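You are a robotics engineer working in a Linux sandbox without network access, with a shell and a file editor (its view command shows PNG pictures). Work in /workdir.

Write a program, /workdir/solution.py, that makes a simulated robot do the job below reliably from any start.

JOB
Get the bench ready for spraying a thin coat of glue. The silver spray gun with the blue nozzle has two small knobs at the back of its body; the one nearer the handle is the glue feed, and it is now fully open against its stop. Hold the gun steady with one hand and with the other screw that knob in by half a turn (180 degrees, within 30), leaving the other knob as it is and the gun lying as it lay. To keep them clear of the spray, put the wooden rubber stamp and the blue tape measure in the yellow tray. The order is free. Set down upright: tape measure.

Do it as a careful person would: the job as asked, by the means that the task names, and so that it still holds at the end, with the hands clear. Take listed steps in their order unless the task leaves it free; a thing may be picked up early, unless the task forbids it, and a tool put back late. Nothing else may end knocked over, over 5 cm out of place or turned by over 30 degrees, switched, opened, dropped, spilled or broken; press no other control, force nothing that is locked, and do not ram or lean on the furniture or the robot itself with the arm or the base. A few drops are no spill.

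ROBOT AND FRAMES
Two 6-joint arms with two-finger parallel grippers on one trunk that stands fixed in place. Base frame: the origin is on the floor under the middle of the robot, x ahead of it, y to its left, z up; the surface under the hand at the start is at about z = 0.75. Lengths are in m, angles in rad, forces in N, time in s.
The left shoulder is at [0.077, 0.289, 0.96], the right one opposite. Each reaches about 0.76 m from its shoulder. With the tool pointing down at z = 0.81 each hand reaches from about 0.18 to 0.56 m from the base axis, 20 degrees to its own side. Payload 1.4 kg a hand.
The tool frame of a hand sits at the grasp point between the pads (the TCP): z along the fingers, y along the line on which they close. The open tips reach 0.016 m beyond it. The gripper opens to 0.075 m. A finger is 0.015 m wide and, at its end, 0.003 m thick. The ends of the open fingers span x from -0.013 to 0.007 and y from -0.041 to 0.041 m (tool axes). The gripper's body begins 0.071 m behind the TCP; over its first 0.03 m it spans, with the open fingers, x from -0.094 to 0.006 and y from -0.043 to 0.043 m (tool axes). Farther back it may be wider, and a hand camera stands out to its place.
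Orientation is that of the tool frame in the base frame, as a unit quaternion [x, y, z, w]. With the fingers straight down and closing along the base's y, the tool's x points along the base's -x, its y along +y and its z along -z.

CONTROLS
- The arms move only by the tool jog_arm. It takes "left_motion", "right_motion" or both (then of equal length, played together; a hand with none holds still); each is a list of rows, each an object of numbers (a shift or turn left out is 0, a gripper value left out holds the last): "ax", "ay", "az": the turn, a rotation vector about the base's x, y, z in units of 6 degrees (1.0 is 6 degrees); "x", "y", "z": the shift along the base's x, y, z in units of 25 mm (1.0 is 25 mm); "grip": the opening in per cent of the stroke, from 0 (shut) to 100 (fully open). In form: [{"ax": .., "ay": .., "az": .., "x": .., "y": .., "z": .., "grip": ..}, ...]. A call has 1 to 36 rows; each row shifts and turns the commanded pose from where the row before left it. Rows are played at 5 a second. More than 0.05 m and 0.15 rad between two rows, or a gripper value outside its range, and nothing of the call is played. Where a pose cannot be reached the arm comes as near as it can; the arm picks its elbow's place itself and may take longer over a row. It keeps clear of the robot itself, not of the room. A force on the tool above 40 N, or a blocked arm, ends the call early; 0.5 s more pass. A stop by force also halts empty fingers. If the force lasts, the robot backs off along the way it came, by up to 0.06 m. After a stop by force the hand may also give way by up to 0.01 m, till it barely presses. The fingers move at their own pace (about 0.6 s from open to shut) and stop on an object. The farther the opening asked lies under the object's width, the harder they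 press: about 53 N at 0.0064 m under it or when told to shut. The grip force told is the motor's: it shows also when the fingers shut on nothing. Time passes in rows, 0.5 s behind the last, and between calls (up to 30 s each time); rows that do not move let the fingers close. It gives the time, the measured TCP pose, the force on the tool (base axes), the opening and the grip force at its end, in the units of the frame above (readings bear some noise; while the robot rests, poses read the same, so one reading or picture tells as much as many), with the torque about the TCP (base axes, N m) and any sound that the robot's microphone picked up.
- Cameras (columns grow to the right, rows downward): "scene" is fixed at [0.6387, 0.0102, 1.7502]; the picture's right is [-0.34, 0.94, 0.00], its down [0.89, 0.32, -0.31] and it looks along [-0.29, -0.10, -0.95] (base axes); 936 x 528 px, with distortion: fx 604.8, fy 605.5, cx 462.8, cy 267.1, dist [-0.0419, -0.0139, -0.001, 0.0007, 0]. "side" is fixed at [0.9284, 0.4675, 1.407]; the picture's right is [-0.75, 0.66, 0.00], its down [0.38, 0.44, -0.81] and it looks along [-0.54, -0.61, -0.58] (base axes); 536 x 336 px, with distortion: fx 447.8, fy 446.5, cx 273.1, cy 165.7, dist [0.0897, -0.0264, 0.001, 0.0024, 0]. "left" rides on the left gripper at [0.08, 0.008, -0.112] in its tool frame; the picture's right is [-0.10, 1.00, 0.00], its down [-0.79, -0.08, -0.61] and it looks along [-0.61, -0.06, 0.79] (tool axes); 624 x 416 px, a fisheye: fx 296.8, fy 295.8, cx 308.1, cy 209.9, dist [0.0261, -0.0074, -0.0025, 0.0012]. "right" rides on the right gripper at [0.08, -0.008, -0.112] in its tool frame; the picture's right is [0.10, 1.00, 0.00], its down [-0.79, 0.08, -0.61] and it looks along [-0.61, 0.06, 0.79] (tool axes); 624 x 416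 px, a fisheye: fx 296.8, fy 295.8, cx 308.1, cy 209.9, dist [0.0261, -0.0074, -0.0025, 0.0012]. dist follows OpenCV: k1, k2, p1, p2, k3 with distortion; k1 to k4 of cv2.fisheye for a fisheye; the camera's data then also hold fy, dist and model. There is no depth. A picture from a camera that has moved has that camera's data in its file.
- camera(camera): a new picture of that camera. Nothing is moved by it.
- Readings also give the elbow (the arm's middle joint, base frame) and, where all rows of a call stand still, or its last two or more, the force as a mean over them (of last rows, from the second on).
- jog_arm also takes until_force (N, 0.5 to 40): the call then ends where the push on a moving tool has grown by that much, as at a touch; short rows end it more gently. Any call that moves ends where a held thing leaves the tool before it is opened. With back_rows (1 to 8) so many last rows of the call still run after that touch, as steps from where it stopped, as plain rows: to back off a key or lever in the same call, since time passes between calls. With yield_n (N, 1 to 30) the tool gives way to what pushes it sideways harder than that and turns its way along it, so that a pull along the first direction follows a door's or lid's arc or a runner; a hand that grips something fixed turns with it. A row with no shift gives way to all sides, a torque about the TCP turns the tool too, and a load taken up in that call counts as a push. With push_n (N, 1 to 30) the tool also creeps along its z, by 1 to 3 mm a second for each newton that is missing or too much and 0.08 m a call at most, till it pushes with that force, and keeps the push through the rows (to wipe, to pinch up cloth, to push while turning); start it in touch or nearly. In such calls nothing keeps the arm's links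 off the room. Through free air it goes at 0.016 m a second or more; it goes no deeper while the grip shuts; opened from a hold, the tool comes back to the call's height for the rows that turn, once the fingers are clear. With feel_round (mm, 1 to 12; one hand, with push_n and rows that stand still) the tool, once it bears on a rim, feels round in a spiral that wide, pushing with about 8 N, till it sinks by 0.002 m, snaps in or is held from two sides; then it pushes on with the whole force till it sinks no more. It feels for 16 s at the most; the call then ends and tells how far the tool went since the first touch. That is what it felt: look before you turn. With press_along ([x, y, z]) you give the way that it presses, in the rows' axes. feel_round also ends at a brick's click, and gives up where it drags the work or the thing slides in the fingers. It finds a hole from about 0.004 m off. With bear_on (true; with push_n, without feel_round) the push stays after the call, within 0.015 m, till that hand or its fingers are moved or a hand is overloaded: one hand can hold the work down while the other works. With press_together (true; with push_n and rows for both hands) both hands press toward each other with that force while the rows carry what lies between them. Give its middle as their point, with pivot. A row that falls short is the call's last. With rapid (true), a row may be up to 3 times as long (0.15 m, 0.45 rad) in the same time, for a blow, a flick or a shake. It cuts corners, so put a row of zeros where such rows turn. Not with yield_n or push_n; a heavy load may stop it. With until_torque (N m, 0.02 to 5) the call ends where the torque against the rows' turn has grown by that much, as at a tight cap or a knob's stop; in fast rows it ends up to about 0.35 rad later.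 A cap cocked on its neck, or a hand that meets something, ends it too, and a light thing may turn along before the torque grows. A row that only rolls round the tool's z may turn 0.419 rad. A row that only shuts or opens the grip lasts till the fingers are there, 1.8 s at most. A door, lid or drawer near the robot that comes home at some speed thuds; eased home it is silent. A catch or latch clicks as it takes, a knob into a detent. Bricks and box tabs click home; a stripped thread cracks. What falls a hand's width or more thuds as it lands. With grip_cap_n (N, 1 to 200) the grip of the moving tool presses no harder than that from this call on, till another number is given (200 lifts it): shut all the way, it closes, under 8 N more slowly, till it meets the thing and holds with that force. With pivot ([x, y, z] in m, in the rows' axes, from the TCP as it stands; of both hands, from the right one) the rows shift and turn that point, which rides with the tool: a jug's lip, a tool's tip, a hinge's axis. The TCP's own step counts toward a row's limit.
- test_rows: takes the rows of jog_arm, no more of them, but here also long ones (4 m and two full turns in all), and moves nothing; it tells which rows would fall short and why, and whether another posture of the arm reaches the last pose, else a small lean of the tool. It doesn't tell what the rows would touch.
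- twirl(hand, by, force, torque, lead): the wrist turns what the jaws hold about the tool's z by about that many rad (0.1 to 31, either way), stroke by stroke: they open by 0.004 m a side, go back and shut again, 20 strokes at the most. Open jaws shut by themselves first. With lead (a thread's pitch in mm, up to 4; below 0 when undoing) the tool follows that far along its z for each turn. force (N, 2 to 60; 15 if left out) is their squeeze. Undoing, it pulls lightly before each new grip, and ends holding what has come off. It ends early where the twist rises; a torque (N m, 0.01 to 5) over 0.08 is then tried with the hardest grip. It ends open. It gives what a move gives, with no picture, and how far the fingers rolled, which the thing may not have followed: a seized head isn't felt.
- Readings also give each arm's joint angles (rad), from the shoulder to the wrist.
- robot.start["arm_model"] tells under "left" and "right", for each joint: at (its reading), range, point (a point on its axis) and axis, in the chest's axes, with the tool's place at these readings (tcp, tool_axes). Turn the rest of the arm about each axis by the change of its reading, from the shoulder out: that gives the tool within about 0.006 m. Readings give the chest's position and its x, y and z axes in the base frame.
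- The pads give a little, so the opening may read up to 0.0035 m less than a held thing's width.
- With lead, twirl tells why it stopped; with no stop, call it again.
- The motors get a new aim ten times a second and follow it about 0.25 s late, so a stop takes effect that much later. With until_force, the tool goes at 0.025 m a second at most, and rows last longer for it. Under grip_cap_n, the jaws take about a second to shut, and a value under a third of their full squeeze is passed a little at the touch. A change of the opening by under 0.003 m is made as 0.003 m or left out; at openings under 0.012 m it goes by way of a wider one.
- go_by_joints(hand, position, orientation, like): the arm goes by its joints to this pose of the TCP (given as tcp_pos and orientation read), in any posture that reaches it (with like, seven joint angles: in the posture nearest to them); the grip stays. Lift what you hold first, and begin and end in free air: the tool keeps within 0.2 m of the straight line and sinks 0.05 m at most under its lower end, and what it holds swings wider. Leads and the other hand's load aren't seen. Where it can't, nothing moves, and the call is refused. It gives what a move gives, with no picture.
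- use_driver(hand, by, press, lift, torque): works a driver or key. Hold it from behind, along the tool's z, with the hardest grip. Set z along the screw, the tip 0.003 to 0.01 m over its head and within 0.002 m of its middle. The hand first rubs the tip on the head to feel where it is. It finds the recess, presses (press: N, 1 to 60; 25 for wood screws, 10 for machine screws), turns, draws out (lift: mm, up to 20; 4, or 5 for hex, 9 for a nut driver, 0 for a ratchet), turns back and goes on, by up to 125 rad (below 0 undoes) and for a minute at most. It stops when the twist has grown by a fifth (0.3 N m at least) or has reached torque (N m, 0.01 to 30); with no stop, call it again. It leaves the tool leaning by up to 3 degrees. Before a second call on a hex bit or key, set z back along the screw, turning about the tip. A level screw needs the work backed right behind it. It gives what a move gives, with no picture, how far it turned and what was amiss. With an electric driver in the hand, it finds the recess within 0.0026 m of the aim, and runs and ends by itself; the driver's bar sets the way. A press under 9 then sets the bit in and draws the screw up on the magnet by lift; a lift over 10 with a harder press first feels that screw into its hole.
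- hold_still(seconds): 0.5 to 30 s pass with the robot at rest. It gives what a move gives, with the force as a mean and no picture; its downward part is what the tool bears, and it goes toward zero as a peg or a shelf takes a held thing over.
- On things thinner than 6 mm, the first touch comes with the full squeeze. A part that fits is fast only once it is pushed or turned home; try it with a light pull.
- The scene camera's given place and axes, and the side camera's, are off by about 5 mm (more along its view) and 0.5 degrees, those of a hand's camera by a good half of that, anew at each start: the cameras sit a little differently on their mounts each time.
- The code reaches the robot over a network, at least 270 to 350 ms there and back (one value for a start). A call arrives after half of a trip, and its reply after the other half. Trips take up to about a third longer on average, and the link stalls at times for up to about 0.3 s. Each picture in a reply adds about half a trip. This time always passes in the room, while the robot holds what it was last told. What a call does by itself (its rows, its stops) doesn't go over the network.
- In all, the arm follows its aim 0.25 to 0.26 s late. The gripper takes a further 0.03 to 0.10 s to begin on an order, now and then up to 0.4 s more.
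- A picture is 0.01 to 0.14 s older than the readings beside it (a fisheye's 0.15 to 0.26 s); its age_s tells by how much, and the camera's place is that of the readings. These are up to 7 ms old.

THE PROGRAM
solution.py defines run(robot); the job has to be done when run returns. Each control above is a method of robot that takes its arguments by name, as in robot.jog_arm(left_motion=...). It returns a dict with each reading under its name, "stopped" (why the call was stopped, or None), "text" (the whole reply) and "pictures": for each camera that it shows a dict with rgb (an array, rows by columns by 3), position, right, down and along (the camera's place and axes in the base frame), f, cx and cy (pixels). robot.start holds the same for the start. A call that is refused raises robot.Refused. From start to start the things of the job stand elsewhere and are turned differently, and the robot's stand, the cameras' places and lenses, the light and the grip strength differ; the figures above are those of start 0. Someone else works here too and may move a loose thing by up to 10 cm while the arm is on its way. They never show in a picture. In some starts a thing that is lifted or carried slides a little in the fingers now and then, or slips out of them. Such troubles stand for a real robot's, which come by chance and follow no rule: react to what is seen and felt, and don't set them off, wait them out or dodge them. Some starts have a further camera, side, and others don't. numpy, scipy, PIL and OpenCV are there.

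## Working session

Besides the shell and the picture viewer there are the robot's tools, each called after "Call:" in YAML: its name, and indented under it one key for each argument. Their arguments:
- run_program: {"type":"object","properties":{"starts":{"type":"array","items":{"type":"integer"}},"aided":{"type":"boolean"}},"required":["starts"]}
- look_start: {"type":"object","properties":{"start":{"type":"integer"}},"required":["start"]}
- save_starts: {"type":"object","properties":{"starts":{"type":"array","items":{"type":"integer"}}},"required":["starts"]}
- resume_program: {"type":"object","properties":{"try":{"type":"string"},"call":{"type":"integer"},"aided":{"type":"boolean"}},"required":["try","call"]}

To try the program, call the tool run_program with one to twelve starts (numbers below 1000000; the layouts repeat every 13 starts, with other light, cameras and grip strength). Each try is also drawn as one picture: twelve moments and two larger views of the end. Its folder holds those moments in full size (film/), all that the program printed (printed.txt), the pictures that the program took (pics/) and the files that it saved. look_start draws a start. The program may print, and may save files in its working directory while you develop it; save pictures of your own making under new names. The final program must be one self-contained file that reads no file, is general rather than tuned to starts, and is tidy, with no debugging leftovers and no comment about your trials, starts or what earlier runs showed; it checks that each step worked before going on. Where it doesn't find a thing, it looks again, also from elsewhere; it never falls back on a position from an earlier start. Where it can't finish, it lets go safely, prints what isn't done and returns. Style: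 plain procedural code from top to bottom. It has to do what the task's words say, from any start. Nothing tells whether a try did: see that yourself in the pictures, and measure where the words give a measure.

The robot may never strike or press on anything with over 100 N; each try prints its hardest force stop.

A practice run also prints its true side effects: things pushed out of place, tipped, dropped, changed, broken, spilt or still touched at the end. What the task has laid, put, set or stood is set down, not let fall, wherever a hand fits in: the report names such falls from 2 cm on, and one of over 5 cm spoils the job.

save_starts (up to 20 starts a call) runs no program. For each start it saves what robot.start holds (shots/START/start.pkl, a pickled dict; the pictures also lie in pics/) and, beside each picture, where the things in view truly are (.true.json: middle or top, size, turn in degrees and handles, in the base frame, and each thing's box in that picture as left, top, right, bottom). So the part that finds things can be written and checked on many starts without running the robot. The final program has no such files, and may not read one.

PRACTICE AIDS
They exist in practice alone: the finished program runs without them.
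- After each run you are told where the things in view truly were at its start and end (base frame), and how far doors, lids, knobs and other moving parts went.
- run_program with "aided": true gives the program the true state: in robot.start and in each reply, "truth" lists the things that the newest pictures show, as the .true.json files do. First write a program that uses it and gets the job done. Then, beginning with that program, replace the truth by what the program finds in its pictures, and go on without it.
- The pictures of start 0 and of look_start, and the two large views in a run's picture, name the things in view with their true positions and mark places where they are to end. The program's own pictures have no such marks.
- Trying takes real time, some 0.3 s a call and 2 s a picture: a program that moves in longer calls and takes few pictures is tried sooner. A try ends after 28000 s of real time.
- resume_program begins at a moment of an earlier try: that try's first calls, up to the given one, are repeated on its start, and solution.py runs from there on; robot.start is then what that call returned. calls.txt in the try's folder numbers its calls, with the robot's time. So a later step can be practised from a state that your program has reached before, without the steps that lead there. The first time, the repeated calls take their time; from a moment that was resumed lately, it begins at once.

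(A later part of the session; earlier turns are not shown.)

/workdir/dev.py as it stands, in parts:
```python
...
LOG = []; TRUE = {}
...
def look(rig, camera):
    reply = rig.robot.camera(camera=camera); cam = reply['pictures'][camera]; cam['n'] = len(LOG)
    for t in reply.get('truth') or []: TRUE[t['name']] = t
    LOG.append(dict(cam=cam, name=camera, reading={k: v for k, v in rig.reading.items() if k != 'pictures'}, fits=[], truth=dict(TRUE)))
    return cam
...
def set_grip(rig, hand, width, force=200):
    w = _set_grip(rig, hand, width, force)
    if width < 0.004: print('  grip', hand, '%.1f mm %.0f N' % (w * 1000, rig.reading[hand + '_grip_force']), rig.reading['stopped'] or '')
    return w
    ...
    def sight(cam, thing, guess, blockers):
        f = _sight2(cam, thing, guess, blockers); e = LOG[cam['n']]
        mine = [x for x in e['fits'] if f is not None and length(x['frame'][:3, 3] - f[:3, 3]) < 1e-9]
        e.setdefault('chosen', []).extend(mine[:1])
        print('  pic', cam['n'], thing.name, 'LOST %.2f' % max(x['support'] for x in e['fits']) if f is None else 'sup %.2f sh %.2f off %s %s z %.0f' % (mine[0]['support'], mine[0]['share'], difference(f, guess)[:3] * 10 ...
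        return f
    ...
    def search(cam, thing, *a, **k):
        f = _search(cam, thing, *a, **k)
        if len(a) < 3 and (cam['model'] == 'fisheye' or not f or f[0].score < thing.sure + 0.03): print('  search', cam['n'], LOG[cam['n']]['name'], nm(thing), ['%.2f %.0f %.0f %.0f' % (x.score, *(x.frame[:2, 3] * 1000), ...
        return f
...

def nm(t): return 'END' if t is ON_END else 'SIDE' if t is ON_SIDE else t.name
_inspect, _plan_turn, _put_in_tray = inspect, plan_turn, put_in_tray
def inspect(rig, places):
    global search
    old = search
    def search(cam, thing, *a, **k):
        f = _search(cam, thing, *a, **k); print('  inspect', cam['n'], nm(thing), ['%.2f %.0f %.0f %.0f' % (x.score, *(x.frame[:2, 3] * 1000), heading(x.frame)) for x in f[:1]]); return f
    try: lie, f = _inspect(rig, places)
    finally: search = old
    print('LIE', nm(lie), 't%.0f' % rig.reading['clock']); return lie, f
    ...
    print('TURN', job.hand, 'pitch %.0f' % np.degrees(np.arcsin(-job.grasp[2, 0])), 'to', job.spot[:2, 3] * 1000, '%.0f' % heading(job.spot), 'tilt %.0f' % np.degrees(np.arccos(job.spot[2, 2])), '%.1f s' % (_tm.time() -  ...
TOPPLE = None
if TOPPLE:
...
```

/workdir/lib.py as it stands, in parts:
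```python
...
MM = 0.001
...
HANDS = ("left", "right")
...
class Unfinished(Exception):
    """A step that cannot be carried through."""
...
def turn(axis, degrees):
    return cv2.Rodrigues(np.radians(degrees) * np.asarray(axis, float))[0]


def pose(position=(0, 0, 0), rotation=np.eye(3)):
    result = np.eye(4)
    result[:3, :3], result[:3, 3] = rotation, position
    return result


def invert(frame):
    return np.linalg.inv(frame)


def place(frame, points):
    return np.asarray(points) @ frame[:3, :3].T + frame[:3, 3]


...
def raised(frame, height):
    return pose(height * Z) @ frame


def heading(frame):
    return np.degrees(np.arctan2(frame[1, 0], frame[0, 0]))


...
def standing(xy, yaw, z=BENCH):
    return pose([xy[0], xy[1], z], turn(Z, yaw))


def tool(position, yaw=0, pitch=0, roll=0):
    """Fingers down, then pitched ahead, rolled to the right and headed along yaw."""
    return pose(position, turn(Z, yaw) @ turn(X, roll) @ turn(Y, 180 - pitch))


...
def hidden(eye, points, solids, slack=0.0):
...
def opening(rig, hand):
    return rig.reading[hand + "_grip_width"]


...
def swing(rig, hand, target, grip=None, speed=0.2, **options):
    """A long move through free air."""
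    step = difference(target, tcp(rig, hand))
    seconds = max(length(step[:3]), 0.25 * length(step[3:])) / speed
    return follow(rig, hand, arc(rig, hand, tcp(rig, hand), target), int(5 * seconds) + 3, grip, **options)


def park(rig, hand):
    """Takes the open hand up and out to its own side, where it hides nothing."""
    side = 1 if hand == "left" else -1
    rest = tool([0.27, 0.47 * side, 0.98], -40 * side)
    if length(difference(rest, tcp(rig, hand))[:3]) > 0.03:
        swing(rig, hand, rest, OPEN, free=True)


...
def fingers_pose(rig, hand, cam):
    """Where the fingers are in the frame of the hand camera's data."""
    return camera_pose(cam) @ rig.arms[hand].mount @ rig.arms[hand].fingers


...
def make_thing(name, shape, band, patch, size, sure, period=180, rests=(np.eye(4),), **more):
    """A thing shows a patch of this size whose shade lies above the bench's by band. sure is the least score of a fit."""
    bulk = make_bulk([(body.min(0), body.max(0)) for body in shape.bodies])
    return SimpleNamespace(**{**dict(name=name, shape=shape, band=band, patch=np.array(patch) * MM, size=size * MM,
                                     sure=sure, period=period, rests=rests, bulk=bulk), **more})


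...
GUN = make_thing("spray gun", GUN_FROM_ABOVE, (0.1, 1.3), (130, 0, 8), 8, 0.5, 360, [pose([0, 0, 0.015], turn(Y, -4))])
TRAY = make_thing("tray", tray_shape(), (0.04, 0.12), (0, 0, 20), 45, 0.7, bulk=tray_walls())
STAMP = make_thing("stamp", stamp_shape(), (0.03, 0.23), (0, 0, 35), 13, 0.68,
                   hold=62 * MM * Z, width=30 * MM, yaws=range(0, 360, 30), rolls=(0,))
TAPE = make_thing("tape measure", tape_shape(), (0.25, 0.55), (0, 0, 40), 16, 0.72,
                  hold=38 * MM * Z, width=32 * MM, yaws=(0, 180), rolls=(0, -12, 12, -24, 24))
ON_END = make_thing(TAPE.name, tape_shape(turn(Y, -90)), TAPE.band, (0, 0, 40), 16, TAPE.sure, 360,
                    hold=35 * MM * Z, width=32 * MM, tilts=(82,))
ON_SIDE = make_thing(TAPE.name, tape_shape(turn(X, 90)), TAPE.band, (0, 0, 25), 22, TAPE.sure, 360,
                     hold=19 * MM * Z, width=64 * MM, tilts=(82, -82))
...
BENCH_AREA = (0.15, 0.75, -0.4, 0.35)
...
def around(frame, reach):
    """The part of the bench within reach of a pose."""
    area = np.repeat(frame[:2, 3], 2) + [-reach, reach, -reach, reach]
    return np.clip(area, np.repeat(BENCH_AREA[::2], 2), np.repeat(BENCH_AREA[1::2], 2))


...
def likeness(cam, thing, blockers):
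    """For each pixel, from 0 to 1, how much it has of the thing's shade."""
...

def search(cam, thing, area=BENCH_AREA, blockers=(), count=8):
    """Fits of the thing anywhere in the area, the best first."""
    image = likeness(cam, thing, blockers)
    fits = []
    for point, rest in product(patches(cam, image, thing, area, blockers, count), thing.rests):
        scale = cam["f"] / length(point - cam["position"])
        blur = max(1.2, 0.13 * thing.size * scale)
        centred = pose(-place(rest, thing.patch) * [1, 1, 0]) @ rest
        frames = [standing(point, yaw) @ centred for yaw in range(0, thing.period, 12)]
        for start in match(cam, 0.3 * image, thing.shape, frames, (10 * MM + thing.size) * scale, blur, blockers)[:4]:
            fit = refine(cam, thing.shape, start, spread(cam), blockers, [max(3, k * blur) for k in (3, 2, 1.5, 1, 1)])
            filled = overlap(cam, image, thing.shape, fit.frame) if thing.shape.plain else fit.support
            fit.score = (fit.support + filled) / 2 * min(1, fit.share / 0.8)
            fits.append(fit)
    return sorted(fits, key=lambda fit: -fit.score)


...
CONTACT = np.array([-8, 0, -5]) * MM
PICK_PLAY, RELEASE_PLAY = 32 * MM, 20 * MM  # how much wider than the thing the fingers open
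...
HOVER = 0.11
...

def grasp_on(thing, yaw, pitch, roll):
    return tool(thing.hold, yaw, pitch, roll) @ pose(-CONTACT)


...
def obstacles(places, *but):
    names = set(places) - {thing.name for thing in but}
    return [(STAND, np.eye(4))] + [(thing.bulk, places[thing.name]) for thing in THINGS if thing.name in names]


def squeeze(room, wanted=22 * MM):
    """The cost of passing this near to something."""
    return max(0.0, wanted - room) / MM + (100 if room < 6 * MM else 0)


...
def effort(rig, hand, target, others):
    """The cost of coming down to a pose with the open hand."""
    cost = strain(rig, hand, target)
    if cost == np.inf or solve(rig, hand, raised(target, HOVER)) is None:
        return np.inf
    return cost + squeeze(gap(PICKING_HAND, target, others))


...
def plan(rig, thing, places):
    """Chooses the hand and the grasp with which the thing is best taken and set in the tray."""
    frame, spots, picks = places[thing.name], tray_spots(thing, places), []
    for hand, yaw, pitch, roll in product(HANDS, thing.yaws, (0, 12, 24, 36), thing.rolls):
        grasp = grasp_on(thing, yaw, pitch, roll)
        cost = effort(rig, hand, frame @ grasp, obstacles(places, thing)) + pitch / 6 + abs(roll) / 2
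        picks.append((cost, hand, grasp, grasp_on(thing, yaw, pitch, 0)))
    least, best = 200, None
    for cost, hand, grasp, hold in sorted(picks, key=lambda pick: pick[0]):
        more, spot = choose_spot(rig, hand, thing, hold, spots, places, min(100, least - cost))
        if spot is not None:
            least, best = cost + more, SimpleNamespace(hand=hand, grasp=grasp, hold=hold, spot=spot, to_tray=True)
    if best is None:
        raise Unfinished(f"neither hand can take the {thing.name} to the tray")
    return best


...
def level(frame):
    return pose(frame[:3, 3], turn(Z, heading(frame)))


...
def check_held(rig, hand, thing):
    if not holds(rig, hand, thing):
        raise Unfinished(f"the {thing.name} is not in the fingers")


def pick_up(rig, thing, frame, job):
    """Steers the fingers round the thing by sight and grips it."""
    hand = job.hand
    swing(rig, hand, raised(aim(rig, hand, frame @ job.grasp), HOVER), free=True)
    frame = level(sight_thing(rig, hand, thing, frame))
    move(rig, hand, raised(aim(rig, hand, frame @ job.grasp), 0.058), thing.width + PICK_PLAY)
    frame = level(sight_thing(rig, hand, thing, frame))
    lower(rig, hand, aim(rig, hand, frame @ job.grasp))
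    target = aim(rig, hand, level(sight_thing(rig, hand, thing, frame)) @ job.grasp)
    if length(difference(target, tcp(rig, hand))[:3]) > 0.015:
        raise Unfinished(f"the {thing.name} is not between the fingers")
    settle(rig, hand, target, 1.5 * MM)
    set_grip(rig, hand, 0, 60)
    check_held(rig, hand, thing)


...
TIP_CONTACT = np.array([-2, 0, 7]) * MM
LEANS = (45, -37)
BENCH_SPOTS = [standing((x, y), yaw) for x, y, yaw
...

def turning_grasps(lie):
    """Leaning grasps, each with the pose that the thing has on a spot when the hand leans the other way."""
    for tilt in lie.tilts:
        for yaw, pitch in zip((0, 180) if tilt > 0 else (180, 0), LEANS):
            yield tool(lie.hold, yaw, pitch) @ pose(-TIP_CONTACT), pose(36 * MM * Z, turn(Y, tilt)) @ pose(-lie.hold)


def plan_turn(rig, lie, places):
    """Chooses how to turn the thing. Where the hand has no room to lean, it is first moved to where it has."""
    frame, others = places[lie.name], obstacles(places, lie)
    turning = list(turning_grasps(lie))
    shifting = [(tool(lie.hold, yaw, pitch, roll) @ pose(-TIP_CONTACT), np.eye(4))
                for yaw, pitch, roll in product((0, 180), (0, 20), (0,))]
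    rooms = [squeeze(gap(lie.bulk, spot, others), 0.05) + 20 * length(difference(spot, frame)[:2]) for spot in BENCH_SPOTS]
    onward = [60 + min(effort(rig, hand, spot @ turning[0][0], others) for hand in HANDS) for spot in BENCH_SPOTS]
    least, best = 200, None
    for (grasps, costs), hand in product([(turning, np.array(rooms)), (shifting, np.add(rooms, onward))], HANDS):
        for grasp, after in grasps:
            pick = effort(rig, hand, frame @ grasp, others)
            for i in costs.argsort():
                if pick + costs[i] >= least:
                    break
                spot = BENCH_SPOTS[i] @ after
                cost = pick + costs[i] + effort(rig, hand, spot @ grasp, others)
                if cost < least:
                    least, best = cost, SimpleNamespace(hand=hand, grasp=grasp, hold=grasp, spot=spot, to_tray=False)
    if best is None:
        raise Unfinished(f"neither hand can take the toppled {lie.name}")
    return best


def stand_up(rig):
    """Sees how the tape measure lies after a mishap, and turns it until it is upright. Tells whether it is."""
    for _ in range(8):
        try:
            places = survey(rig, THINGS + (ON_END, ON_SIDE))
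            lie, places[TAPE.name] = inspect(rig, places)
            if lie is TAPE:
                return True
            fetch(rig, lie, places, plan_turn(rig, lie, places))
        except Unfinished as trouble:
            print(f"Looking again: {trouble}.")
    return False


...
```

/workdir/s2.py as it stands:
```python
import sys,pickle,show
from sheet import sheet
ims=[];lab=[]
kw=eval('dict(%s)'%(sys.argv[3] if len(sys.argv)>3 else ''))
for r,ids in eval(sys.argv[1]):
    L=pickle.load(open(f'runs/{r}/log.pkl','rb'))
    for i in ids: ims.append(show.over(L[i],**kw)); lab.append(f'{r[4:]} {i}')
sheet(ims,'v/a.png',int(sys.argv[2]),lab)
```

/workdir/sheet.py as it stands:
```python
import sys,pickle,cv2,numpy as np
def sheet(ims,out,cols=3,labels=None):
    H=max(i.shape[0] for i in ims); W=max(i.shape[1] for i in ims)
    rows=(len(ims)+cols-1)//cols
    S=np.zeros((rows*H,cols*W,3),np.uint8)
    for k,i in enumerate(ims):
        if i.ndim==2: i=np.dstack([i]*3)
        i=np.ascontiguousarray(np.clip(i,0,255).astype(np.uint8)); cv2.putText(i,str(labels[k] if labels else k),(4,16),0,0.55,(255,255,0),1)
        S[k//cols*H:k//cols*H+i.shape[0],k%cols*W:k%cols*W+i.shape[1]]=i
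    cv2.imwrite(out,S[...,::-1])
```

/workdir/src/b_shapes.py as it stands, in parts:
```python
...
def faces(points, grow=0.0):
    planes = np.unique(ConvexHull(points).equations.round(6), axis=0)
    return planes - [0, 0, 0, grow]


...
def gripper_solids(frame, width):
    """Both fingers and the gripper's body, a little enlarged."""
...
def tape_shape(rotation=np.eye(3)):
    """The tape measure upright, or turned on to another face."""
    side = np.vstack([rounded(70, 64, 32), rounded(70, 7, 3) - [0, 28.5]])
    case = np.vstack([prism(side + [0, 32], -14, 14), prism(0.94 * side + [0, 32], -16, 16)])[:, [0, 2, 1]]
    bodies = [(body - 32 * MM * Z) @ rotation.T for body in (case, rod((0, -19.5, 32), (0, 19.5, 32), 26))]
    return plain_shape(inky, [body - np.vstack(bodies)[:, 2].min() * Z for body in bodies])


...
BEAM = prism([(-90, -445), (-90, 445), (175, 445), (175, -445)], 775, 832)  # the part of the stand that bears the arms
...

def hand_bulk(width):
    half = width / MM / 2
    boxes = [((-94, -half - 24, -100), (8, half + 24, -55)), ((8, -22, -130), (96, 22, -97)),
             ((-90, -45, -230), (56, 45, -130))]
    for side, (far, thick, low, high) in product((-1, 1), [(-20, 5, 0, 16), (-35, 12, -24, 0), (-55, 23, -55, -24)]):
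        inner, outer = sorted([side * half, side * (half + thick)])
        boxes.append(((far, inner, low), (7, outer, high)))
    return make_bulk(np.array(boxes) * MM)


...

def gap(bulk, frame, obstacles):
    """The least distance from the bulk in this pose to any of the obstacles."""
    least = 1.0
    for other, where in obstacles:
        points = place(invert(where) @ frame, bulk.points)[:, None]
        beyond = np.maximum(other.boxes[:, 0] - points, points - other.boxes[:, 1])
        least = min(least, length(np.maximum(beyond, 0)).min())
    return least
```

```bash
cd /workdir; for s in 410 412 415; do echo "=== $s"; grep -v "search\|  pic .*tray sup\|slid [0-9]$" runs/024_start$s/out.txt | sed -e "s/'spray[^,]*, //" -e 's/ \+/ /g' -e "s/tape measure/tape/" | cut -c1-150 | head -48; done; for s in 411 413 414; do echo "=== $s";  grep "inspect\|LIE\|TURN\|Looking" runs/024_start$s/out.txt; done
```

```text
=== 410
SURVEY t8 pics 3 {'tray': '307 -55 35', 'tape ': '461 131 50', 'stamp': '298 -237 52'}
PLAN t8 tape left lean 12 spot [ 40.0 0.0] -90
 pic 3 tape sup 0.85 sh 1.00 off [ -4.0 -5.5 0.8] [ -2.1 2.9 -1.9] z 1
 pic 4 tape sup 0.82 sh 1.00 off [ 2.5 2.3 0.7] [ -1.0 2.0 0.1] z 1
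 pic 5 tape sup 0.93 sh 0.84 off [ 2.1 1.6 1.1] [ -1.1 1.7 -1.0] z 3
 grip left 31.7 mm 51 N 
Looking again: test drop.
SURVEY t49 pics 7 {'tray': '304 -58 35', 'tape ': '470 109 32', 'stamp': '298 -235 51'}
 inspect 7 tape ['0.45 479 91 41']
 inspect 7 END ['0.61 473 104 -143']
 inspect 7 SIDE ['0.55 483 65 9']
LIE END t68
TURN left pitch 20 to [300.0 180.0] 60 tilt 0 1.9 s
 pic 8 tape sup 0.83 sh 1.00 off [ -5.4 3.1 -8.3] [ -0.4 0.6 174.5] z -7
 pic 9 tape sup 0.82 sh 1.00 off [ -5.9 2.5 -7.9] [ -0.1 1.6 174.4] z -7
Looking again: the left hand's camera does not see the tape where it was.
SURVEY t148 pics 20 {'tray': '304 -58 35', 'tape ': '463 110 -143', 'stamp': '299 -236 52'}
 inspect 20 tape ['0.50 477 93 24']
 inspect 20 END ['0.59 474 102 -141']
 inspect 20 SIDE ['0.55 484 74 16']
LIE END t160
TURN left pitch 20 to [300.0 180.0] 60 tilt 0 0.7 s
 pic 21 tape sup 0.83 sh 1.00 off [ -7.9 4.1 -5.6] [ 2.5 1.5 172.7] z -7
 pic 22 tape sup 0.82 sh 1.00 off [ -8.0 3.9 -5.4] [ 2.4 1.9 172.7] z -7
Looking again: the left hand's camera does not see the tape where it was.
SURVEY t237 pics 33 {'tray': '304 -58 35', 'tape ': '463 111 -148', 'stamp': '297 -236 50'}
 inspect 33 tape ['0.44 489 105 157']
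 inspect 33 END ['0.59 473 104 -142']
 inspect 33 SIDE ['0.55 503 79 65']
LIE END t249
TURN left pitch 20 to [300.0 180.0] 60 tilt 0 0.7 s
 pic 34 tape sup 0.81 sh 1.00 off [ -7.0 2.1 -6.6] [ 1.5 2.4 174.0] z -6
 pic 35 tape sup 0.80 sh 1.00 off [ -7.3 2.0 -6.4] [ 2.0 2.5 174.0] z -6
Looking again: the left hand's camera does not see the tape where it was.
SURVEY t327 pics 46 {'tray': '304 -58 35', 'stamp': '297 -236 50'}
Looking again: the tape is not found.
SURVEY t392 pics 56 {'tray': '304 -58 35', 'stamp': '299 -235 53', 'tape ': '463 111 -148'}
 inspect 56 tape ['0.49 479 89 54']
 inspect 56 END ['0.59 473 103 -143']
 inspect 56 SIDE ['0.55 483 68 12']
LIE END t404
TURN left pitch 20 to [300.0 180.0] 60 tilt 0 0.7 s
 pic 57 tape sup 0.80 sh 1.00 off [ -7.2 1.6 -5.6] [ 1.7 2.8 174.7] z -6
 pic 58 tape sup 0.82 sh 1.00 off [ -7.2 1.6 -5.7] [ 1.5 2.7 174.8] z -6
Looking again: the left hand's camera does not see the tape where it was.
SURVEY t481 pics 69 {'tray': '304 -58 35', 'stamp': '299 -236 47'}
Looking again: the tape is not found.
SURVEY t545 pics 79 {'tray': '304 -58 35', 'stamp': '299 -236 50', 'tape ': '502 -379 -91'}
=== 412
SURVEY t8 pics 3 {'tray': '321 1 8', 'tape ': '453 200 66', 'stamp': '370 -137 156'}
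PLAN t8 tape left lean 0 spot [ 30.0 0.0] -105
 pic 3 tape sup 0.91 sh 1.00 off [ 7.7 -7.1 -1.8] [ -2.8 -0.3 -0.7] z -2
 pic 4 tape sup 0.84 sh 1.00 off [ -1.2 1.5 1.6] [ -2.3 0.5 0.2] z -0
 pic 5 tape sup 0.86 sh 0.83 off [ -0.2 -0.9 2.4] [ -3.2 0.4 -1.1] z 2
 grip left 31.8 mm 54 N 
Looking again: test drop.
SURVEY t47 pics 7 {'tray': '319 -10 -176', 'tape ': '386 101 -4', 'stamp': '370 -137 158'}
 inspect 7 tape ['0.65 397 105 -8']
 inspect 7 END ['0.56 435 238 96']
 inspect 7 SIDE ['0.75 396 119 178']
LIE SIDE t69
TURN left pitch 45 to [360.6 163.7] -120 tilt 82 3.3 s
 pic 8 tape LOST 0.68
 pic 9 tape LOST 0.70
Looking again: the left hand's camera does not see the tape where it was.
SURVEY t114 pics 14 {'tray': '319 -10 -176', 'tape ': '394 97 174', 'stamp': '369 -137 157'}
 inspect 14 tape ['0.65 395 105 171']
 inspect 14 END ['0.52 397 96 175']
 inspect 14 SIDE ['0.73 395 120 179']
LIE SIDE t126
TURN left pitch 45 to [360.6 163.7] -120 tilt 82 0.9 s
 pic 15 tape LOST 0.67
 pic 16 tape LOST 0.54
Looking again: the left hand's camera does not see the tape where it was.
SURVEY t200 pics 27 {'tray': '319 -10 -176', 'tape ': '399 95 173', 'stamp': '370 -137 156'}
 inspect 27 tape ['0.62 396 105 -8']
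 inspect 27 END ['0.53 397 97 174']
 inspect 27 SIDE ['0.74 395 121 179']
LIE SIDE t215
TURN left pitch 45 to [360.6 163.7] -120 tilt 82 0.7 s
 pic 28 tape LOST 0.69
 pic 29 tape LOST 0.66
Looking again: the left hand's camera does not see the tape where it was.
SURVEY t289 pics 40 {'tray': '319 -10 -176', 'tape ': '398 82 -9', 'stamp': '369 -137 159'}
 inspect 40 tape ['0.59 394 99 171']
 inspect 40 END ['0.67 431 218 102']
 inspect 40 SIDE ['0.73 396 122 178']
LIE SIDE t304
TURN left pitch 45 to [360.6 163.7] -120 tilt 82 0.8 s
 pic 41 tape LOST 0.56
 pic 42 tape LOST 0.55
Looking again: the left hand's camera does not see the tape where it was.
SURVEY t379 pics 53 {'tray': '319 -10 -176', 'stamp': '369 -137 157', 'tape ': '398 82 -8'}
 inspect 53 tape ['0.60 394 97 -8']
 inspect 53 END ['0.53 397 99 173']
 inspect 53 SIDE ['0.75 395 123 178']
LIE SIDE t394
=== 415
SURVEY t8 pics 3 {'tray': '304 156 139', 'tape ': '404 -27 31', 'stamp': '429 -204 153'}
PLAN t8 tape right lean 24 spot [-30.0 0.0] -75
 pic 3 tape sup 0.84 sh 1.00 off [ -3.6 25.4 11.5] [ 1.6 1.5 2.5] z 11
 pic 4 tape sup 0.85 sh 1.00 off [ -3.6 -2.0 -0.0] [ 2.7 1.9 0.4] z 11
 pic 5 tape sup 0.74 sh 1.00 off [ -2.1 -4.4 0.6] [ 4.4 -0.6 -0.6] z 12
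 grip right 32.2 mm 56 N 
Looking again: test drop.
SURVEY t50 pics 7 {'tray': '304 156 139', 'tape ': '364 38 54', 'stamp': '430 -204 151'}
 inspect 7 tape ['0.62 356 27 47']
 inspect 7 END ['0.51 357 20 47']
 inspect 7 SIDE ['0.70 388 -2 38']
LIE SIDE t69
TURN right pitch 45 to [283.7 -35.6] -30 tilt 82 1.1 s
 pic 8 tape LOST 0.39
 pic 9 tape LOST 0.39
Looking again: the right hand's camera does not see the tape where it was.
SURVEY t86 pics 11 {'tray': '305 156 139', 'tape ': '364 38 51', 'stamp': '430 -204 153'}
 inspect 11 tape ['0.62 356 27 46']
 inspect 11 END ['0.48 357 20 47']
 inspect 11 SIDE ['0.66 385 -2 32']
LIE SIDE t104
TURN right pitch 45 to [283.7 -35.6] -30 tilt 82 0.8 s
 pic 12 tape LOST 0.41
 pic 13 tape LOST 0.45
Looking again: the right hand's camera does not see the tape where it was.
SURVEY t120 pics 15 {'tray': '305 156 139', 'tape ': '364 38 51', 'stamp': '429 -203 151'}
 inspect 15 tape ['0.62 356 28 48']
 inspect 15 END ['0.48 356 20 47']
 inspect 15 SIDE ['0.71 387 -4 37']
LIE SIDE t138
TURN right pitch 45 to [283.7 -35.6] -30 tilt 82 1.2 s
 pic 16 tape LOST 0.38
 pic 17 tape LOST 0.36
Looking again: the right hand's camera does not see the tape where it was.
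SURVEY t154 pics 19 {'tray': '305 156 139', 'tape ': '364 38 51', 'stamp': '430 -205 152'}
 inspect 19 tape ['0.62 356 28 48']
 inspect 19 END ['0.49 356 20 47']
 inspect 19 SIDE ['0.71 388 -4 37']
LIE SIDE t172
TURN right pitch 45 to [283.7 -35.6] -30 tilt 82 0.8 s
 pic 20 tape LOST 0.34
 pic 21 tape LOST 0.41
Looking again: the right hand's camera does not see the tape where it was.
SURVEY t188 pics 23 {'tray': '304 156 139', 'tape ': '364 38 50', 'stamp': '430 -204 151'}
 inspect 23 tape ['0.62 356 27 48']
 inspect 23 END ['0.49 356 21 49']
 inspect 23 SIDE ['0.69 388 -6 36']
LIE SIDE t206
=== 411
Looking again: test drop.
  inspect 7 tape measure ['0.79 385 31 151']
  inspect 7 END ['0.68 380 26 -79']
  inspect 7 SIDE ['0.77 391 40 -119']
LIE tape measure t65
=== 413
Looking again: test drop.
  inspect 7 tape measure ['0.60 338 -141 84']
  inspect 7 END ['0.74 336 -137 -94']
  inspect 7 SIDE ['0.63 369 -146 80']
LIE END t64
TURN left pitch 45 to [282.7 -150.0] 60 tilt 82 1.9 s
  inspect 14 tape measure ['0.99 304 -119 61']
  inspect 14 END ['0.86 307 -115 65']
  inspect 14 SIDE ['0.74 326 -133 56']
LIE tape measure t142
=== 414
Looking again: test drop.
  inspect 7 tape measure ['0.74 406 146 140']
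  inspect 7 END ['0.67 402 146 141']
  inspect 7 SIDE ['0.67 410 151 48']
LIE tape measure t60
```

```bash
cd /workdir; python3 s2.py "[('024_start410',(7,8)),('024_start411',(7,)),('024_start412',(7,8)),('024_start413',(7,)),('024_start414',(7,)),('024_start415',(7,8))]" 3 "z=0.95,gain=1.4,fits=False"
```

```text
(no output)
```

View /workdir/v/a.png

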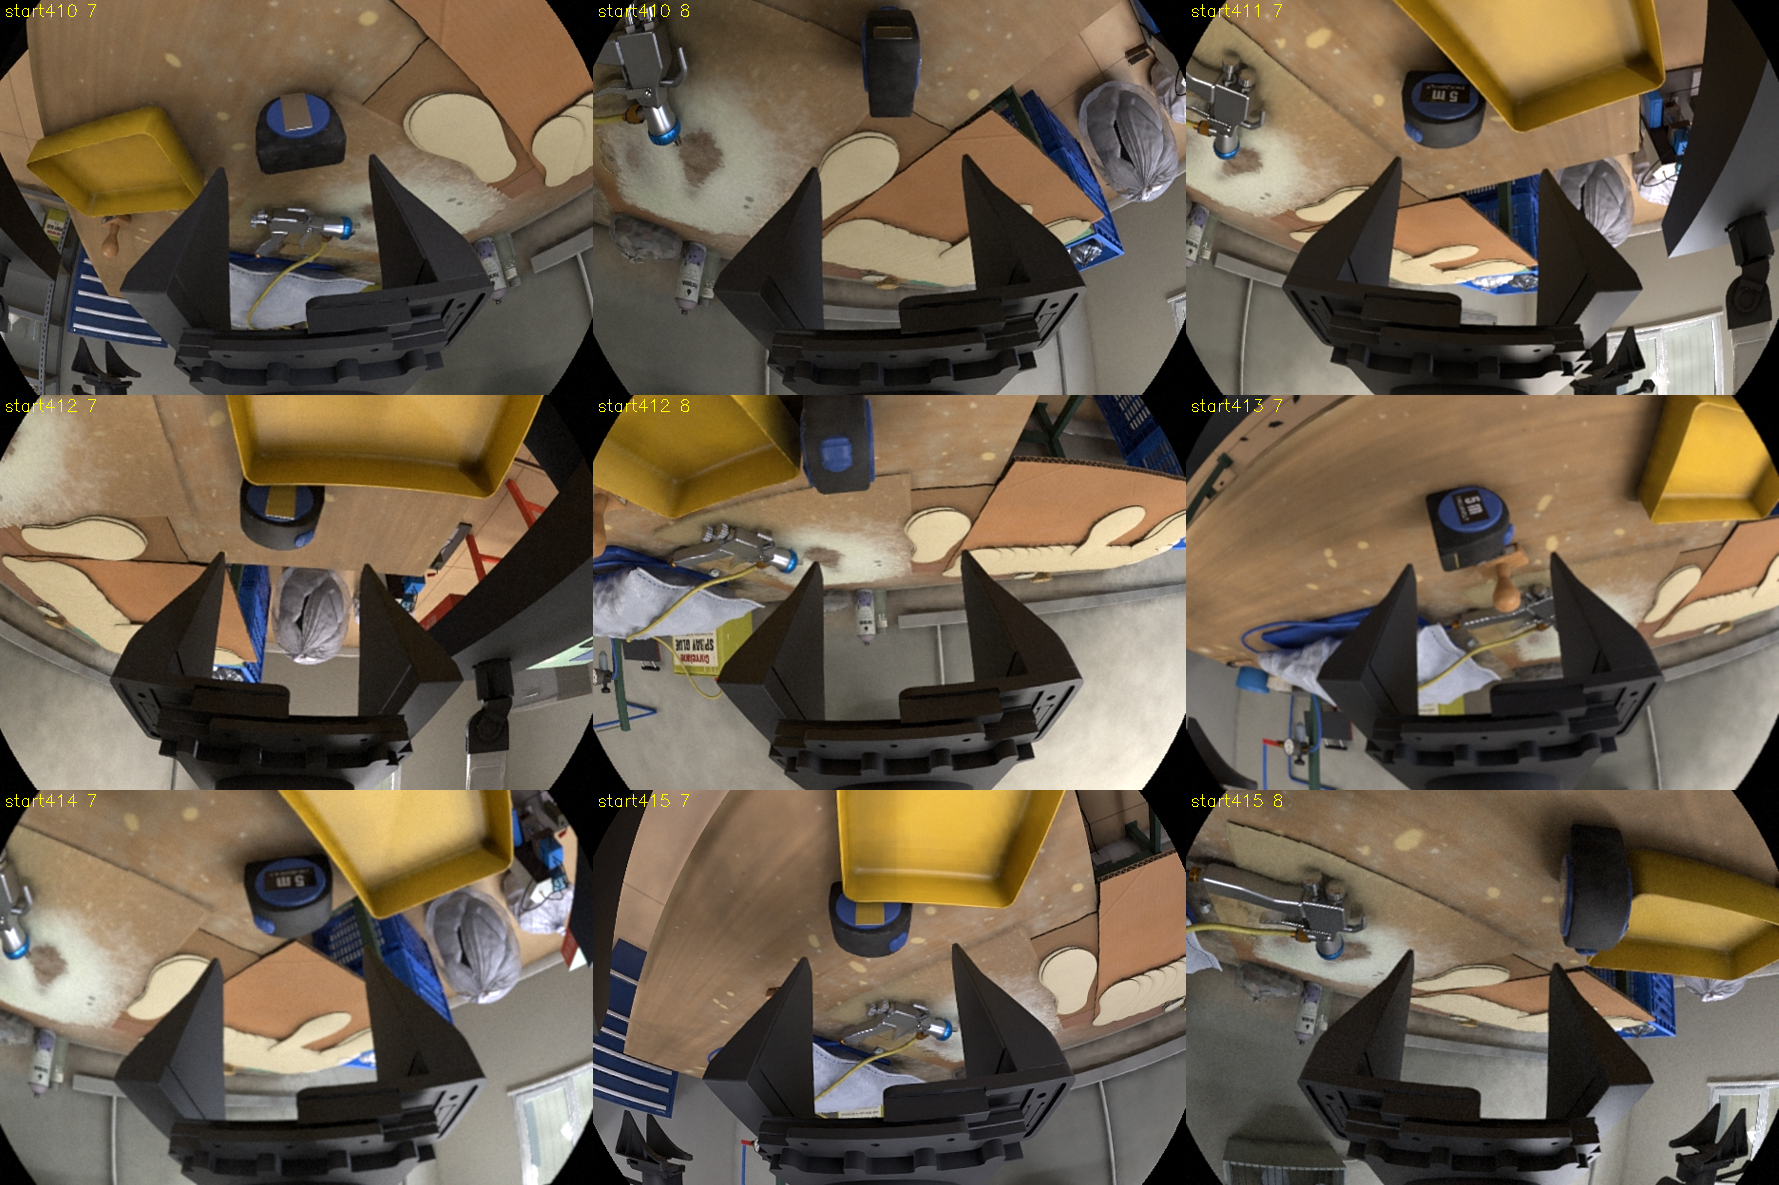

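```bash
cd /workdir; grep -v "search\|slid [0-9]$\|inspect" runs/024_start415/out.txt | sed -e "s/'spray[^,]*, //" -e 's/ \+/ /g' -e "s/tape measure/tape/" | cut -c1-190 | sed -n 36,100p
```

```text
 pic 25 tape LOST 0.41
Looking again: the right hand's camera does not see the tape where it was.
SURVEY t222 pics 27 {'tray': '305 156 139', 'tape ': '364 38 51', 'stamp': '429 -204 152'}
LIE SIDE t240
TURN right pitch 45 to [283.7 -35.6] -30 tilt 82 0.9 s
 pic 28 tape LOST 0.37
 pic 29 tape LOST 0.39
Looking again: the right hand's camera does not see the tape where it was.
SURVEY t256 pics 31 {'tray': '304 156 139', 'tape ': '364 38 53', 'stamp': '430 -205 152'}
LIE SIDE t274
TURN right pitch 45 to [283.7 -35.6] -30 tilt 82 0.9 s
 pic 32 tape LOST 0.40
 pic 33 tape LOST 0.37
Looking again: the right hand's camera does not see the tape where it was.
SURVEY t290 pics 35 {'tray': '304 156 139', 'tape ': '364 38 52', 'stamp': '429 -203 150'}
LIE SIDE t308
TURN right pitch 45 to [283.7 -35.6] -30 tilt 82 0.9 s
 pic 36 tape LOST 0.36
 pic 37 tape LOST 0.34
Looking again: the right hand's camera does not see the tape where it was.
SURVEY t324 pics 39 {'tray': '305 156 139', 'tape ': '364 38 50', 'stamp': '431 -205 152'}
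PLAN t324 tape right lean 42 spot [ 40.0 0.0] -60
 pic 39 tape sup 0.63 sh 1.00 off [ -6.0 23.8 17.7] [ 3.0 0.8 6.3] z 18
 pic 40 tape sup 0.70 sh 0.93 off [ -4.6 -4.9 3.8] [ 5.2 2.3 0.1] z 22
 pic 41 tape sup 0.63 sh 1.00 off [ -3.8 -1.4 -3.1] [ 4.5 0.4 0.6] z 18
 grip right 34.3 mm 55 N 
 t368 r 19 ask [-99.0 -99.0 99.0 99.0 99.0 -99.0] short [ -1.2 6.7 -6.8 3.1 -2.6 -3.3] mm [ 1.0 -0.5 -0.1] F [ 0.1 1.1 -0.7] [('heard', 'thud')]
Looking again: the tape is not in the fingers.
SURVEY t411 pics 53 {'tray': '209 248 160', 'tape ': '333 179 61', 'stamp': '428 -203 148'}
PLAN t411 tape left lean 0 spot [-40.0 0.0] 180
 pic 53 tape sup 0.83 sh 1.00 off [ 3.0 -15.1 3.0] [ -1.2 -1.6 4.8] z 3
 pic 54 tape sup 0.80 sh 1.00 off [ -1.9 0.1 -2.1] [ -0.6 0.5 1.9] z 1
 pic 55 tape sup 0.86 sh 0.86 off [ 0.1 -1.7 2.8] [ -0.5 -0.0 2.4] z 4
 grip left 41.9 mm 56 N 
Looking again: the tape is not in the fingers.
SURVEY t491 pics 66 {'tray': '191 287 159', 'tape ': '353 176 113', 'stamp': '429 -204 154'}
PLAN t491 tape left lean 0 spot [-40.0 0.0] 15
 pic 66 tape LOST 0.54
 pic 67 tape LOST 0.54
Looking again: the left hand's camera does not see the tape where it was.
SURVEY t553 pics 78 {'tray': '214 289 153', 'stamp': '430 -205 151', 'tape ': '353 176 112'}
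PLAN t553 tape left lean 0 spot [-40.0 0.0] 0
 pic 78 tape LOST 0.55
 pic 79 tape LOST 0.54
Looking again: the left hand's camera does not see the tape where it was.
SURVEY t616 pics 90 {'tray': '227 280 158', 'stamp': '430 -204 151'}
SURVEY t670 pics 100 {'tray': '232 281 158', 'stamp': '429 -203 152'}
PLAN t670 stamp right lean 36 spot [-40.0 24.0] 15
 pic 100 stamp sup 0.82 sh 1.00 off [ 8.1 9.5 7.6] [ -0.0 -4.8 -0.7] z 8
 pic 101 stamp sup 0.72 sh 1.00 off [ -3.4 0.7 -2.6] [ -0.7 -3.5 0.9] z 5
 pic 102 stamp sup 0.57 sh 1.00 off [ -7.3 -2.4 2.2] [ -1.5 -2.3 0.0] z 7
 grip right 28.8 mm 56 N 
 pic 105 tray LOST 0.49
 pic 106 tray LOST 0.51
 set down: ended [ 0.8 1.5 0.4]
Looking again: the right hand's camera does not see the tray where it was.
SURVEY t784 pics 119 {'stamp': '432 -204 152'}
SURVEY t836 pics 129 {'stamp': '432 -204 150'}
SURVEY t890 pics 139 {'stamp': '432 -204 151'}
SURVEY t943 pics 149 {'tray': '232 293 146', 'stamp': '432 -204 151'}
PLAN t943 stamp right lean 36 spot [-40.0 24.0] 0
 pic 149 stamp sup 0.77 sh 0.80 off [ 5.4 8.0 5.1] [ 0.5 -4.9 -0.7] z 5
 pic 150 stamp sup 0.73 sh 1.00 off [ -3.2 -0.4 -0.5] [ 1.7 -4.8 1.8] z 5
 pic 151 stamp sup 0.65 sh 1.00 off [ -5.1 -2.7 -0.5] [ 0.6 -4.8 -1.1] z 4
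 grip right 29.0 mm 56 N 
```

```bash
cd /workdir; grep -h "grip .* \(2[6-9]\|3[0-9]\)\.. mm" runs/01*/out.txt runs/02[0-3]*/out.txt | awk '{print $3}' | sort -n | uniq -c | tr '\n' ';' | sed 's/ \+/ /g'; python3 - <<'E'
def rep(p,a,b,n=1):
    s=open(p).read(); assert s.count(a)>=1,(p,a); s=s.replace(a,b) if n==0 else s.replace(a,b,n); open(p,'w').write(s)
rep('src/b_shapes.py','''def hand_bulk(width):
''','''def hand_bulk(width):
    """The hand with the fingers this wide open, and the room between them."""
''')
rep('src/b_shapes.py','''    for side, (far, thick, low, high) in product((-1, 1), [(-20, 5, 0, 16), (-35, 12, -24, 0), (-55, 23, -55, -24)]):
        inner, outer = sorted([side * half, side * (half + thick)])
        boxes.append(((far, inner, low), (7, outer, high)))
''','''    for far, thick, low, high in [(-20, 5, 0, 16), (-35, 12, -24, 0), (-55, 23, -55, -24)]:
        boxes.append(((far, -half - thick, low), (7, half + thick, high)))
''')
rep('src/b_shapes.py','''def gap(bulk, frame, obstacles):''','''def solids_of(obstacles, grow):
    return [faces(place(where, list(product(*box.T))), grow) for bulk, where in obstacles for box in bulk.boxes]


def gap(bulk, frame, obstacles):''')
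rep('src/e_find.py','''ON_SIDE = make''','''ON_TOP = make_thing(TAPE.name, tape_shape(turn(Y, 180)), TAPE.band, (0, 0, 40), 16, TAPE.sure,
                    hold=32 * MM * Z, width=32 * MM, tilts=(82, -82))
ON_SIDE = make''')
rep('src/e_find.py','''def search(cam, thing, area=BENCH_AREA, blockers=(), count=8):
    """Fits of the thing anywhere in the area, the best first."""
    image = likeness(cam, thing, blockers)
    fits = []
''','''def search(cam, thing, area=BENCH_AREA, blockers=(), count=8, yaws=None):
    """Fits of the thing anywhere in the area, the best first."""
    image = likeness(cam, thing, blockers)
    yaws, fits = yaws or range(0, thing.period, 12), []
''')
rep('src/e_find.py','for yaw in range(0, thing.period, 12)]\n        for start','for yaw in yaws]\n        for start')
rep('src/e_find.py','hold=62 * MM * Z, width=30 * MM, yaws=range(0, 360, 30), rolls=(0,))','hold=62 * MM * Z, width=29 * MM, yaws=range(0, 360, 30), rolls=(0,), rises=(0,))')
rep('src/e_find.py','yaws=(0, 180), rolls=(0, -12, 12, -24, 24))','yaws=(0, 180), rolls=(0, -12, 12), rises=(0, 14, 28))')
rep('src/f_stow.py','''def grasp_on(thing, yaw, pitch, roll):
    return tool(thing.hold, yaw, pitch, roll) @ pose(-CONTACT)''','''def grasp_on(thing, yaw, pitch, roll, rise):
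    return tool(thing.hold + rise * MM * Z, yaw, pitch, roll) @ pose(-CONTACT)''')
rep('src/f_stow.py','''    return max(0.0, wanted - room) / MM + (100 if room < 6 * MM else 0)''','''    return max(0.0, wanted - room) / MM if room > 5 * MM else np.inf''')
rep('src/f_stow.py','''    for hand, yaw, pitch, roll in product(HANDS, thing.yaws, (0, 12, 24, 36), thing.rolls):
        grasp = grasp_on(thing, yaw, pitch, roll)
        cost = effort(rig, hand, frame @ grasp, obstacles(places, thing)) + pitch / 6 + abs(roll) / 2
        picks.append((cost, hand, grasp, grasp_on(thing, yaw, pitch, 0)))''','''    for hand, yaw, pitch, roll, rise in product(HANDS, thing.yaws, (0, 12, 24, 36), thing.rolls, thing.rises):
        grasp = grasp_on(thing, yaw, pitch, roll, rise)
        cost = effort(rig, hand, frame @ grasp, obstacles(places, thing)) + pitch / 6 + abs(roll) + 1.2 * rise
        picks.append((cost, hand, grasp, grasp_on(thing, yaw, pitch, 0, rise)))''')
rep('src/f_stow.py','''    set_grip(rig, hand, 0, 60)
    check_held(rig, hand, thing)
''','''    if abs(set_grip(rig, hand, 0, 60) - thing.width) > 0.05 * thing.width + 0.2 * MM:
        set_grip(rig, hand, thing.width + RELEASE_PLAY)
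        raise Unfinished(f"the fingers have not closed on the {thing.name} alone")
''')
s=open('src/f_turn.py').read()
a=s.index('def inspect('); b=s.index('def turning_grasps')
s=s[:a]+'''def view_tape(rig, places, frame, sides, stand):
    """A picture of the tape measure from the side that is least hidden, and what blocks the view in it."""
    walls = solids_of(obstacles(places, TAPE, GUN), 8 * MM)
    options = []
    for hand, side, askew in product(HANDS, sides, (0, -15, 15, -30, 30)):
        target = frame @ pose(rotation=turn(Z, side + askew)) @ stand
        eye = (raised(target, HOVER) @ invert(rig.arms[hand].mount))[:3, 3]
        covered = hidden(eye, place(frame, TAPE.bulk.points), walls).mean()
        options.append((effort(rig, hand, target, []) + abs(askew) / 4 + 100 * covered, hand, target))
    _, hand, target = min(options, key=lambda option: option[0])
    swing(rig, hand, raised(target, HOVER), free=True)
    cam = look(rig, hand)
    blockers = gripper_solids(fingers_pose(rig, hand, cam), opening(rig, hand)) + [faces(BEAM)]
    park(rig, hand)
    tray = sight(cam, TRAY, places[TRAY.name], blockers)
    return cam, blockers + ([] if tray is None else solids_of([(TRAY.bulk, tray)], MM))


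def best_lie(rig, cam, blockers, frame, lies, yaws=None):
    fits = [(fit, lie) for lie in lies for fit in search(cam, lie, around(frame, 0.06), blockers, 2, yaws)]
    fit, lie = max(fits, key=lambda pair: pair[0].score, default=(None, None))
    if fit is None or fit.support < 0.55:
        rig.missed[TAPE.name].append(frame[:2, 3])
        raise Unfinished(f"the hand's camera does not show clearly how the {TAPE.name} lies")
    return lie, standing(fit.frame[:2, 3], heading(fit.frame))


def inspect(rig, places):
    """How the tape measure lies, and where. From above it shows whether it stands; from the side, on which face."""
    if TAPE.name not in places or TRAY.name not in places:
        raise Unfinished(f"the {TAPE.name} or the {TRAY.name} is not found")
    frame = level(places[TAPE.name])
    lie, seen = best_lie(rig, *view_tape(rig, places, frame, (0, 180), tool([0, 0, 0.04], pitch=6)), frame, LIES)
    if lie is not ON_SIDE:
        frame = standing(frame[:2, 3], heading(seen))
        view = view_tape(rig, places, frame, (-90, 90), tool([-0.06, 0, 0.03], pitch=24))
        lie, seen = best_lie(rig, *view, frame, LIES[:3], [heading(seen) + yaw for yaw in (0, 180)])
    return lie, standing(frame[:2, 3], heading(seen))


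'''+s[b:]
s=s.replace('LEANS = (45, -37)','LIES = (TAPE, ON_END, ON_TOP, ON_SIDE)\nLEANS = (44, -38)').replace('THINGS + (ON_END, ON_SIDE)','THINGS + LIES[1:]')
s=s.replace('''    shifting = [(tool(lie.hold, yaw, pitch, roll) @ pose(-TIP_CONTACT), np.eye(4))
                for yaw, pitch, roll in product((0, 180), (0, 20), (0,))]''','''    shifting = [(tool(share * lie.hold, yaw, pitch) @ pose(-TIP_CONTACT), np.eye(4))
                for share, yaw, pitch in product((1, 1.6), (0, 180), (0, 20))]''')
open('src/f_turn.py','w').write(s)
s=open('dev.py').read()
s=s.replace("'SIDE' if t is ON_SIDE else","'SIDE' if t is ON_SIDE else 'TOP' if t is ON_TOP else")
s=s.replace("['%.2f %.0f %.0f %.0f' % (x.score, *(x.frame[:2, 3] * 1000), heading(x.frame)) for x in f[:1]]); return f","['%.2f (%.2f %.2f) %.0f %.0f %.0f' % (x.score, x.support, x.share, *(x.frame[:2, 3] * 1000), heading(x.frame)) for x in f[:1]]); LOG[cam['n']]['search'] = a; return f")
open('dev.py','w').write(s)
E
cat src/[a-z]_*.py > lib.py; python3 p1.py | cut -c1-200 | head -13; (cat src/[a-z]_*.py; sed 's/^TOPPLE = None/TOPPLE = (-0.025, 0.025)/' dev.py) > solution.py
```

```text
 1 27.7; 1 27.8; 2 28.5; 1 28.6; 3 28.7; 3 28.8; 6 28.9; 9 29.0; 6 29.1; 3 29.2; 4 29.3; 3 29.4; 5 29.6; 1 31.5; 12 31.6; 13 31.7; 9 31.8; 9 31.9; 4 32.0; 4 32.1; 1 32.2; 2 32.3; 1 37.0; 1 37.2; 1 37.6;0 | ta l lean  0 tw   -2  -66 sp  91 109 spot [0. 0.] -105 gaps  26  21  29  21 0.3s | st l lean 36 tw    6   12 sp 113 281 spot [ 60. -12.]   90 gaps  34  11  20  70 0.9s
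1 | ta l lean  0 tw  -65   34 sp 141  87 spot [-40.   0.]   90 gaps  49  19  32  29 0.4s | st r lean  0 tw    0   22 sp 236 153 spot [40.  0.]   15 gaps  49  18  23  35 0.3s
2 | ta l lean  0 tw  -88  -16 sp  88 127 spot [-40.   0.]  180 gaps  22  22  22  70 0.4s | st r lean 12 tw    3   21 sp 156  91 spot [50. 12.]  -90 gaps  52  18  24 112 0.4s
3 | ta l lean  0 tw  105   18 sp  91 210 spot [-40.   0.]  -90 gaps  27  18  32  87 0.4s | st l lean 12 tw    1    4 sp  87 214 spot [40.  0.]  120 gaps  37  18  29  65 0.5s
4 | ta l lean 12 tw  -49   10 sp  82 162 spot [40.  0.]    0 gaps  36  24  22  50 0.3s | st r lean 24 tw  -43    6 sp 232 118 spot [-50. -12.]  -90 gaps  85  15  24 133 0.6s
5 | ta l lean  0 tw  -90   36 sp  68 204 spot [40.  0.]  -90 gaps  25  19  32 102 0.4s | st r lean  0 tw   34   -1 sp  95 128 spot [-50.   0.]  -90 gaps  35  18  31  98 0.3s
6 | ta l lean 24 tw  -27   12 sp  87 263 spot [40.  0.]  180 gaps  38  21  22  53 0.4s | st l lean 12 tw   30   -2 sp  88 291 spot [-50.   0.]  -75 gaps  48  22  25 132 0.6s
7 | ta l lean 12 tw   74    5 sp  93 109 spot [40.  0.]   90 gaps  66  18  32  62 0.4s | st r lean  0 tw  -17    6 sp 232 105 spot [-30.   0.]   75 gaps  35  27  29  58 0.3s
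8 | ta l lean 12 tw   13    2 sp  92 185 spot [-40.   0.]   45 gaps  28  18  20  71 0.4s | st r lean  0 tw    7   12 sp 219 149 spot [50.  0.]  -90 gaps  40  18  31  68 0.3s
9 | ta l lean  0 tw   76  -48 sp 110  89 spot [-30.   0.] -105 gaps  90  21  29  28 0.4s | st r lean  0 tw    8  -56 sp 133 141 spot [50.  0.]  -75 gaps  29  22  25 107 0.3s
10 | ta r lean 24 tw  -35   28 sp 109 101 spot [40.  0.]    0 gaps  27  21  22  63 0.4s | st r lean 36 tw  -14    8 sp 217  79 spot [-40.   0.]   75 gaps  60  17  26  83 0.5s
11 | ta l lean  0 tw  -24   12 sp 101 228 spot [40.  0.]  -90 gaps  25  18  32 100 0.3s | st l lean  0 tw    5   -1 sp 123 193 spot [-40.   0.]  -90 gaps  23  20  36  91 0.4s
12 | ta r lean 24 tw   -8    6 sp 162  90 spot [30.  0.]  105 gaps  36  18  29  75 0.5s | st r lean 24 tw  -17   -4 sp 210  78 spot [-50. -12.] -105 gaps  92  15  21 136 0.6s
```

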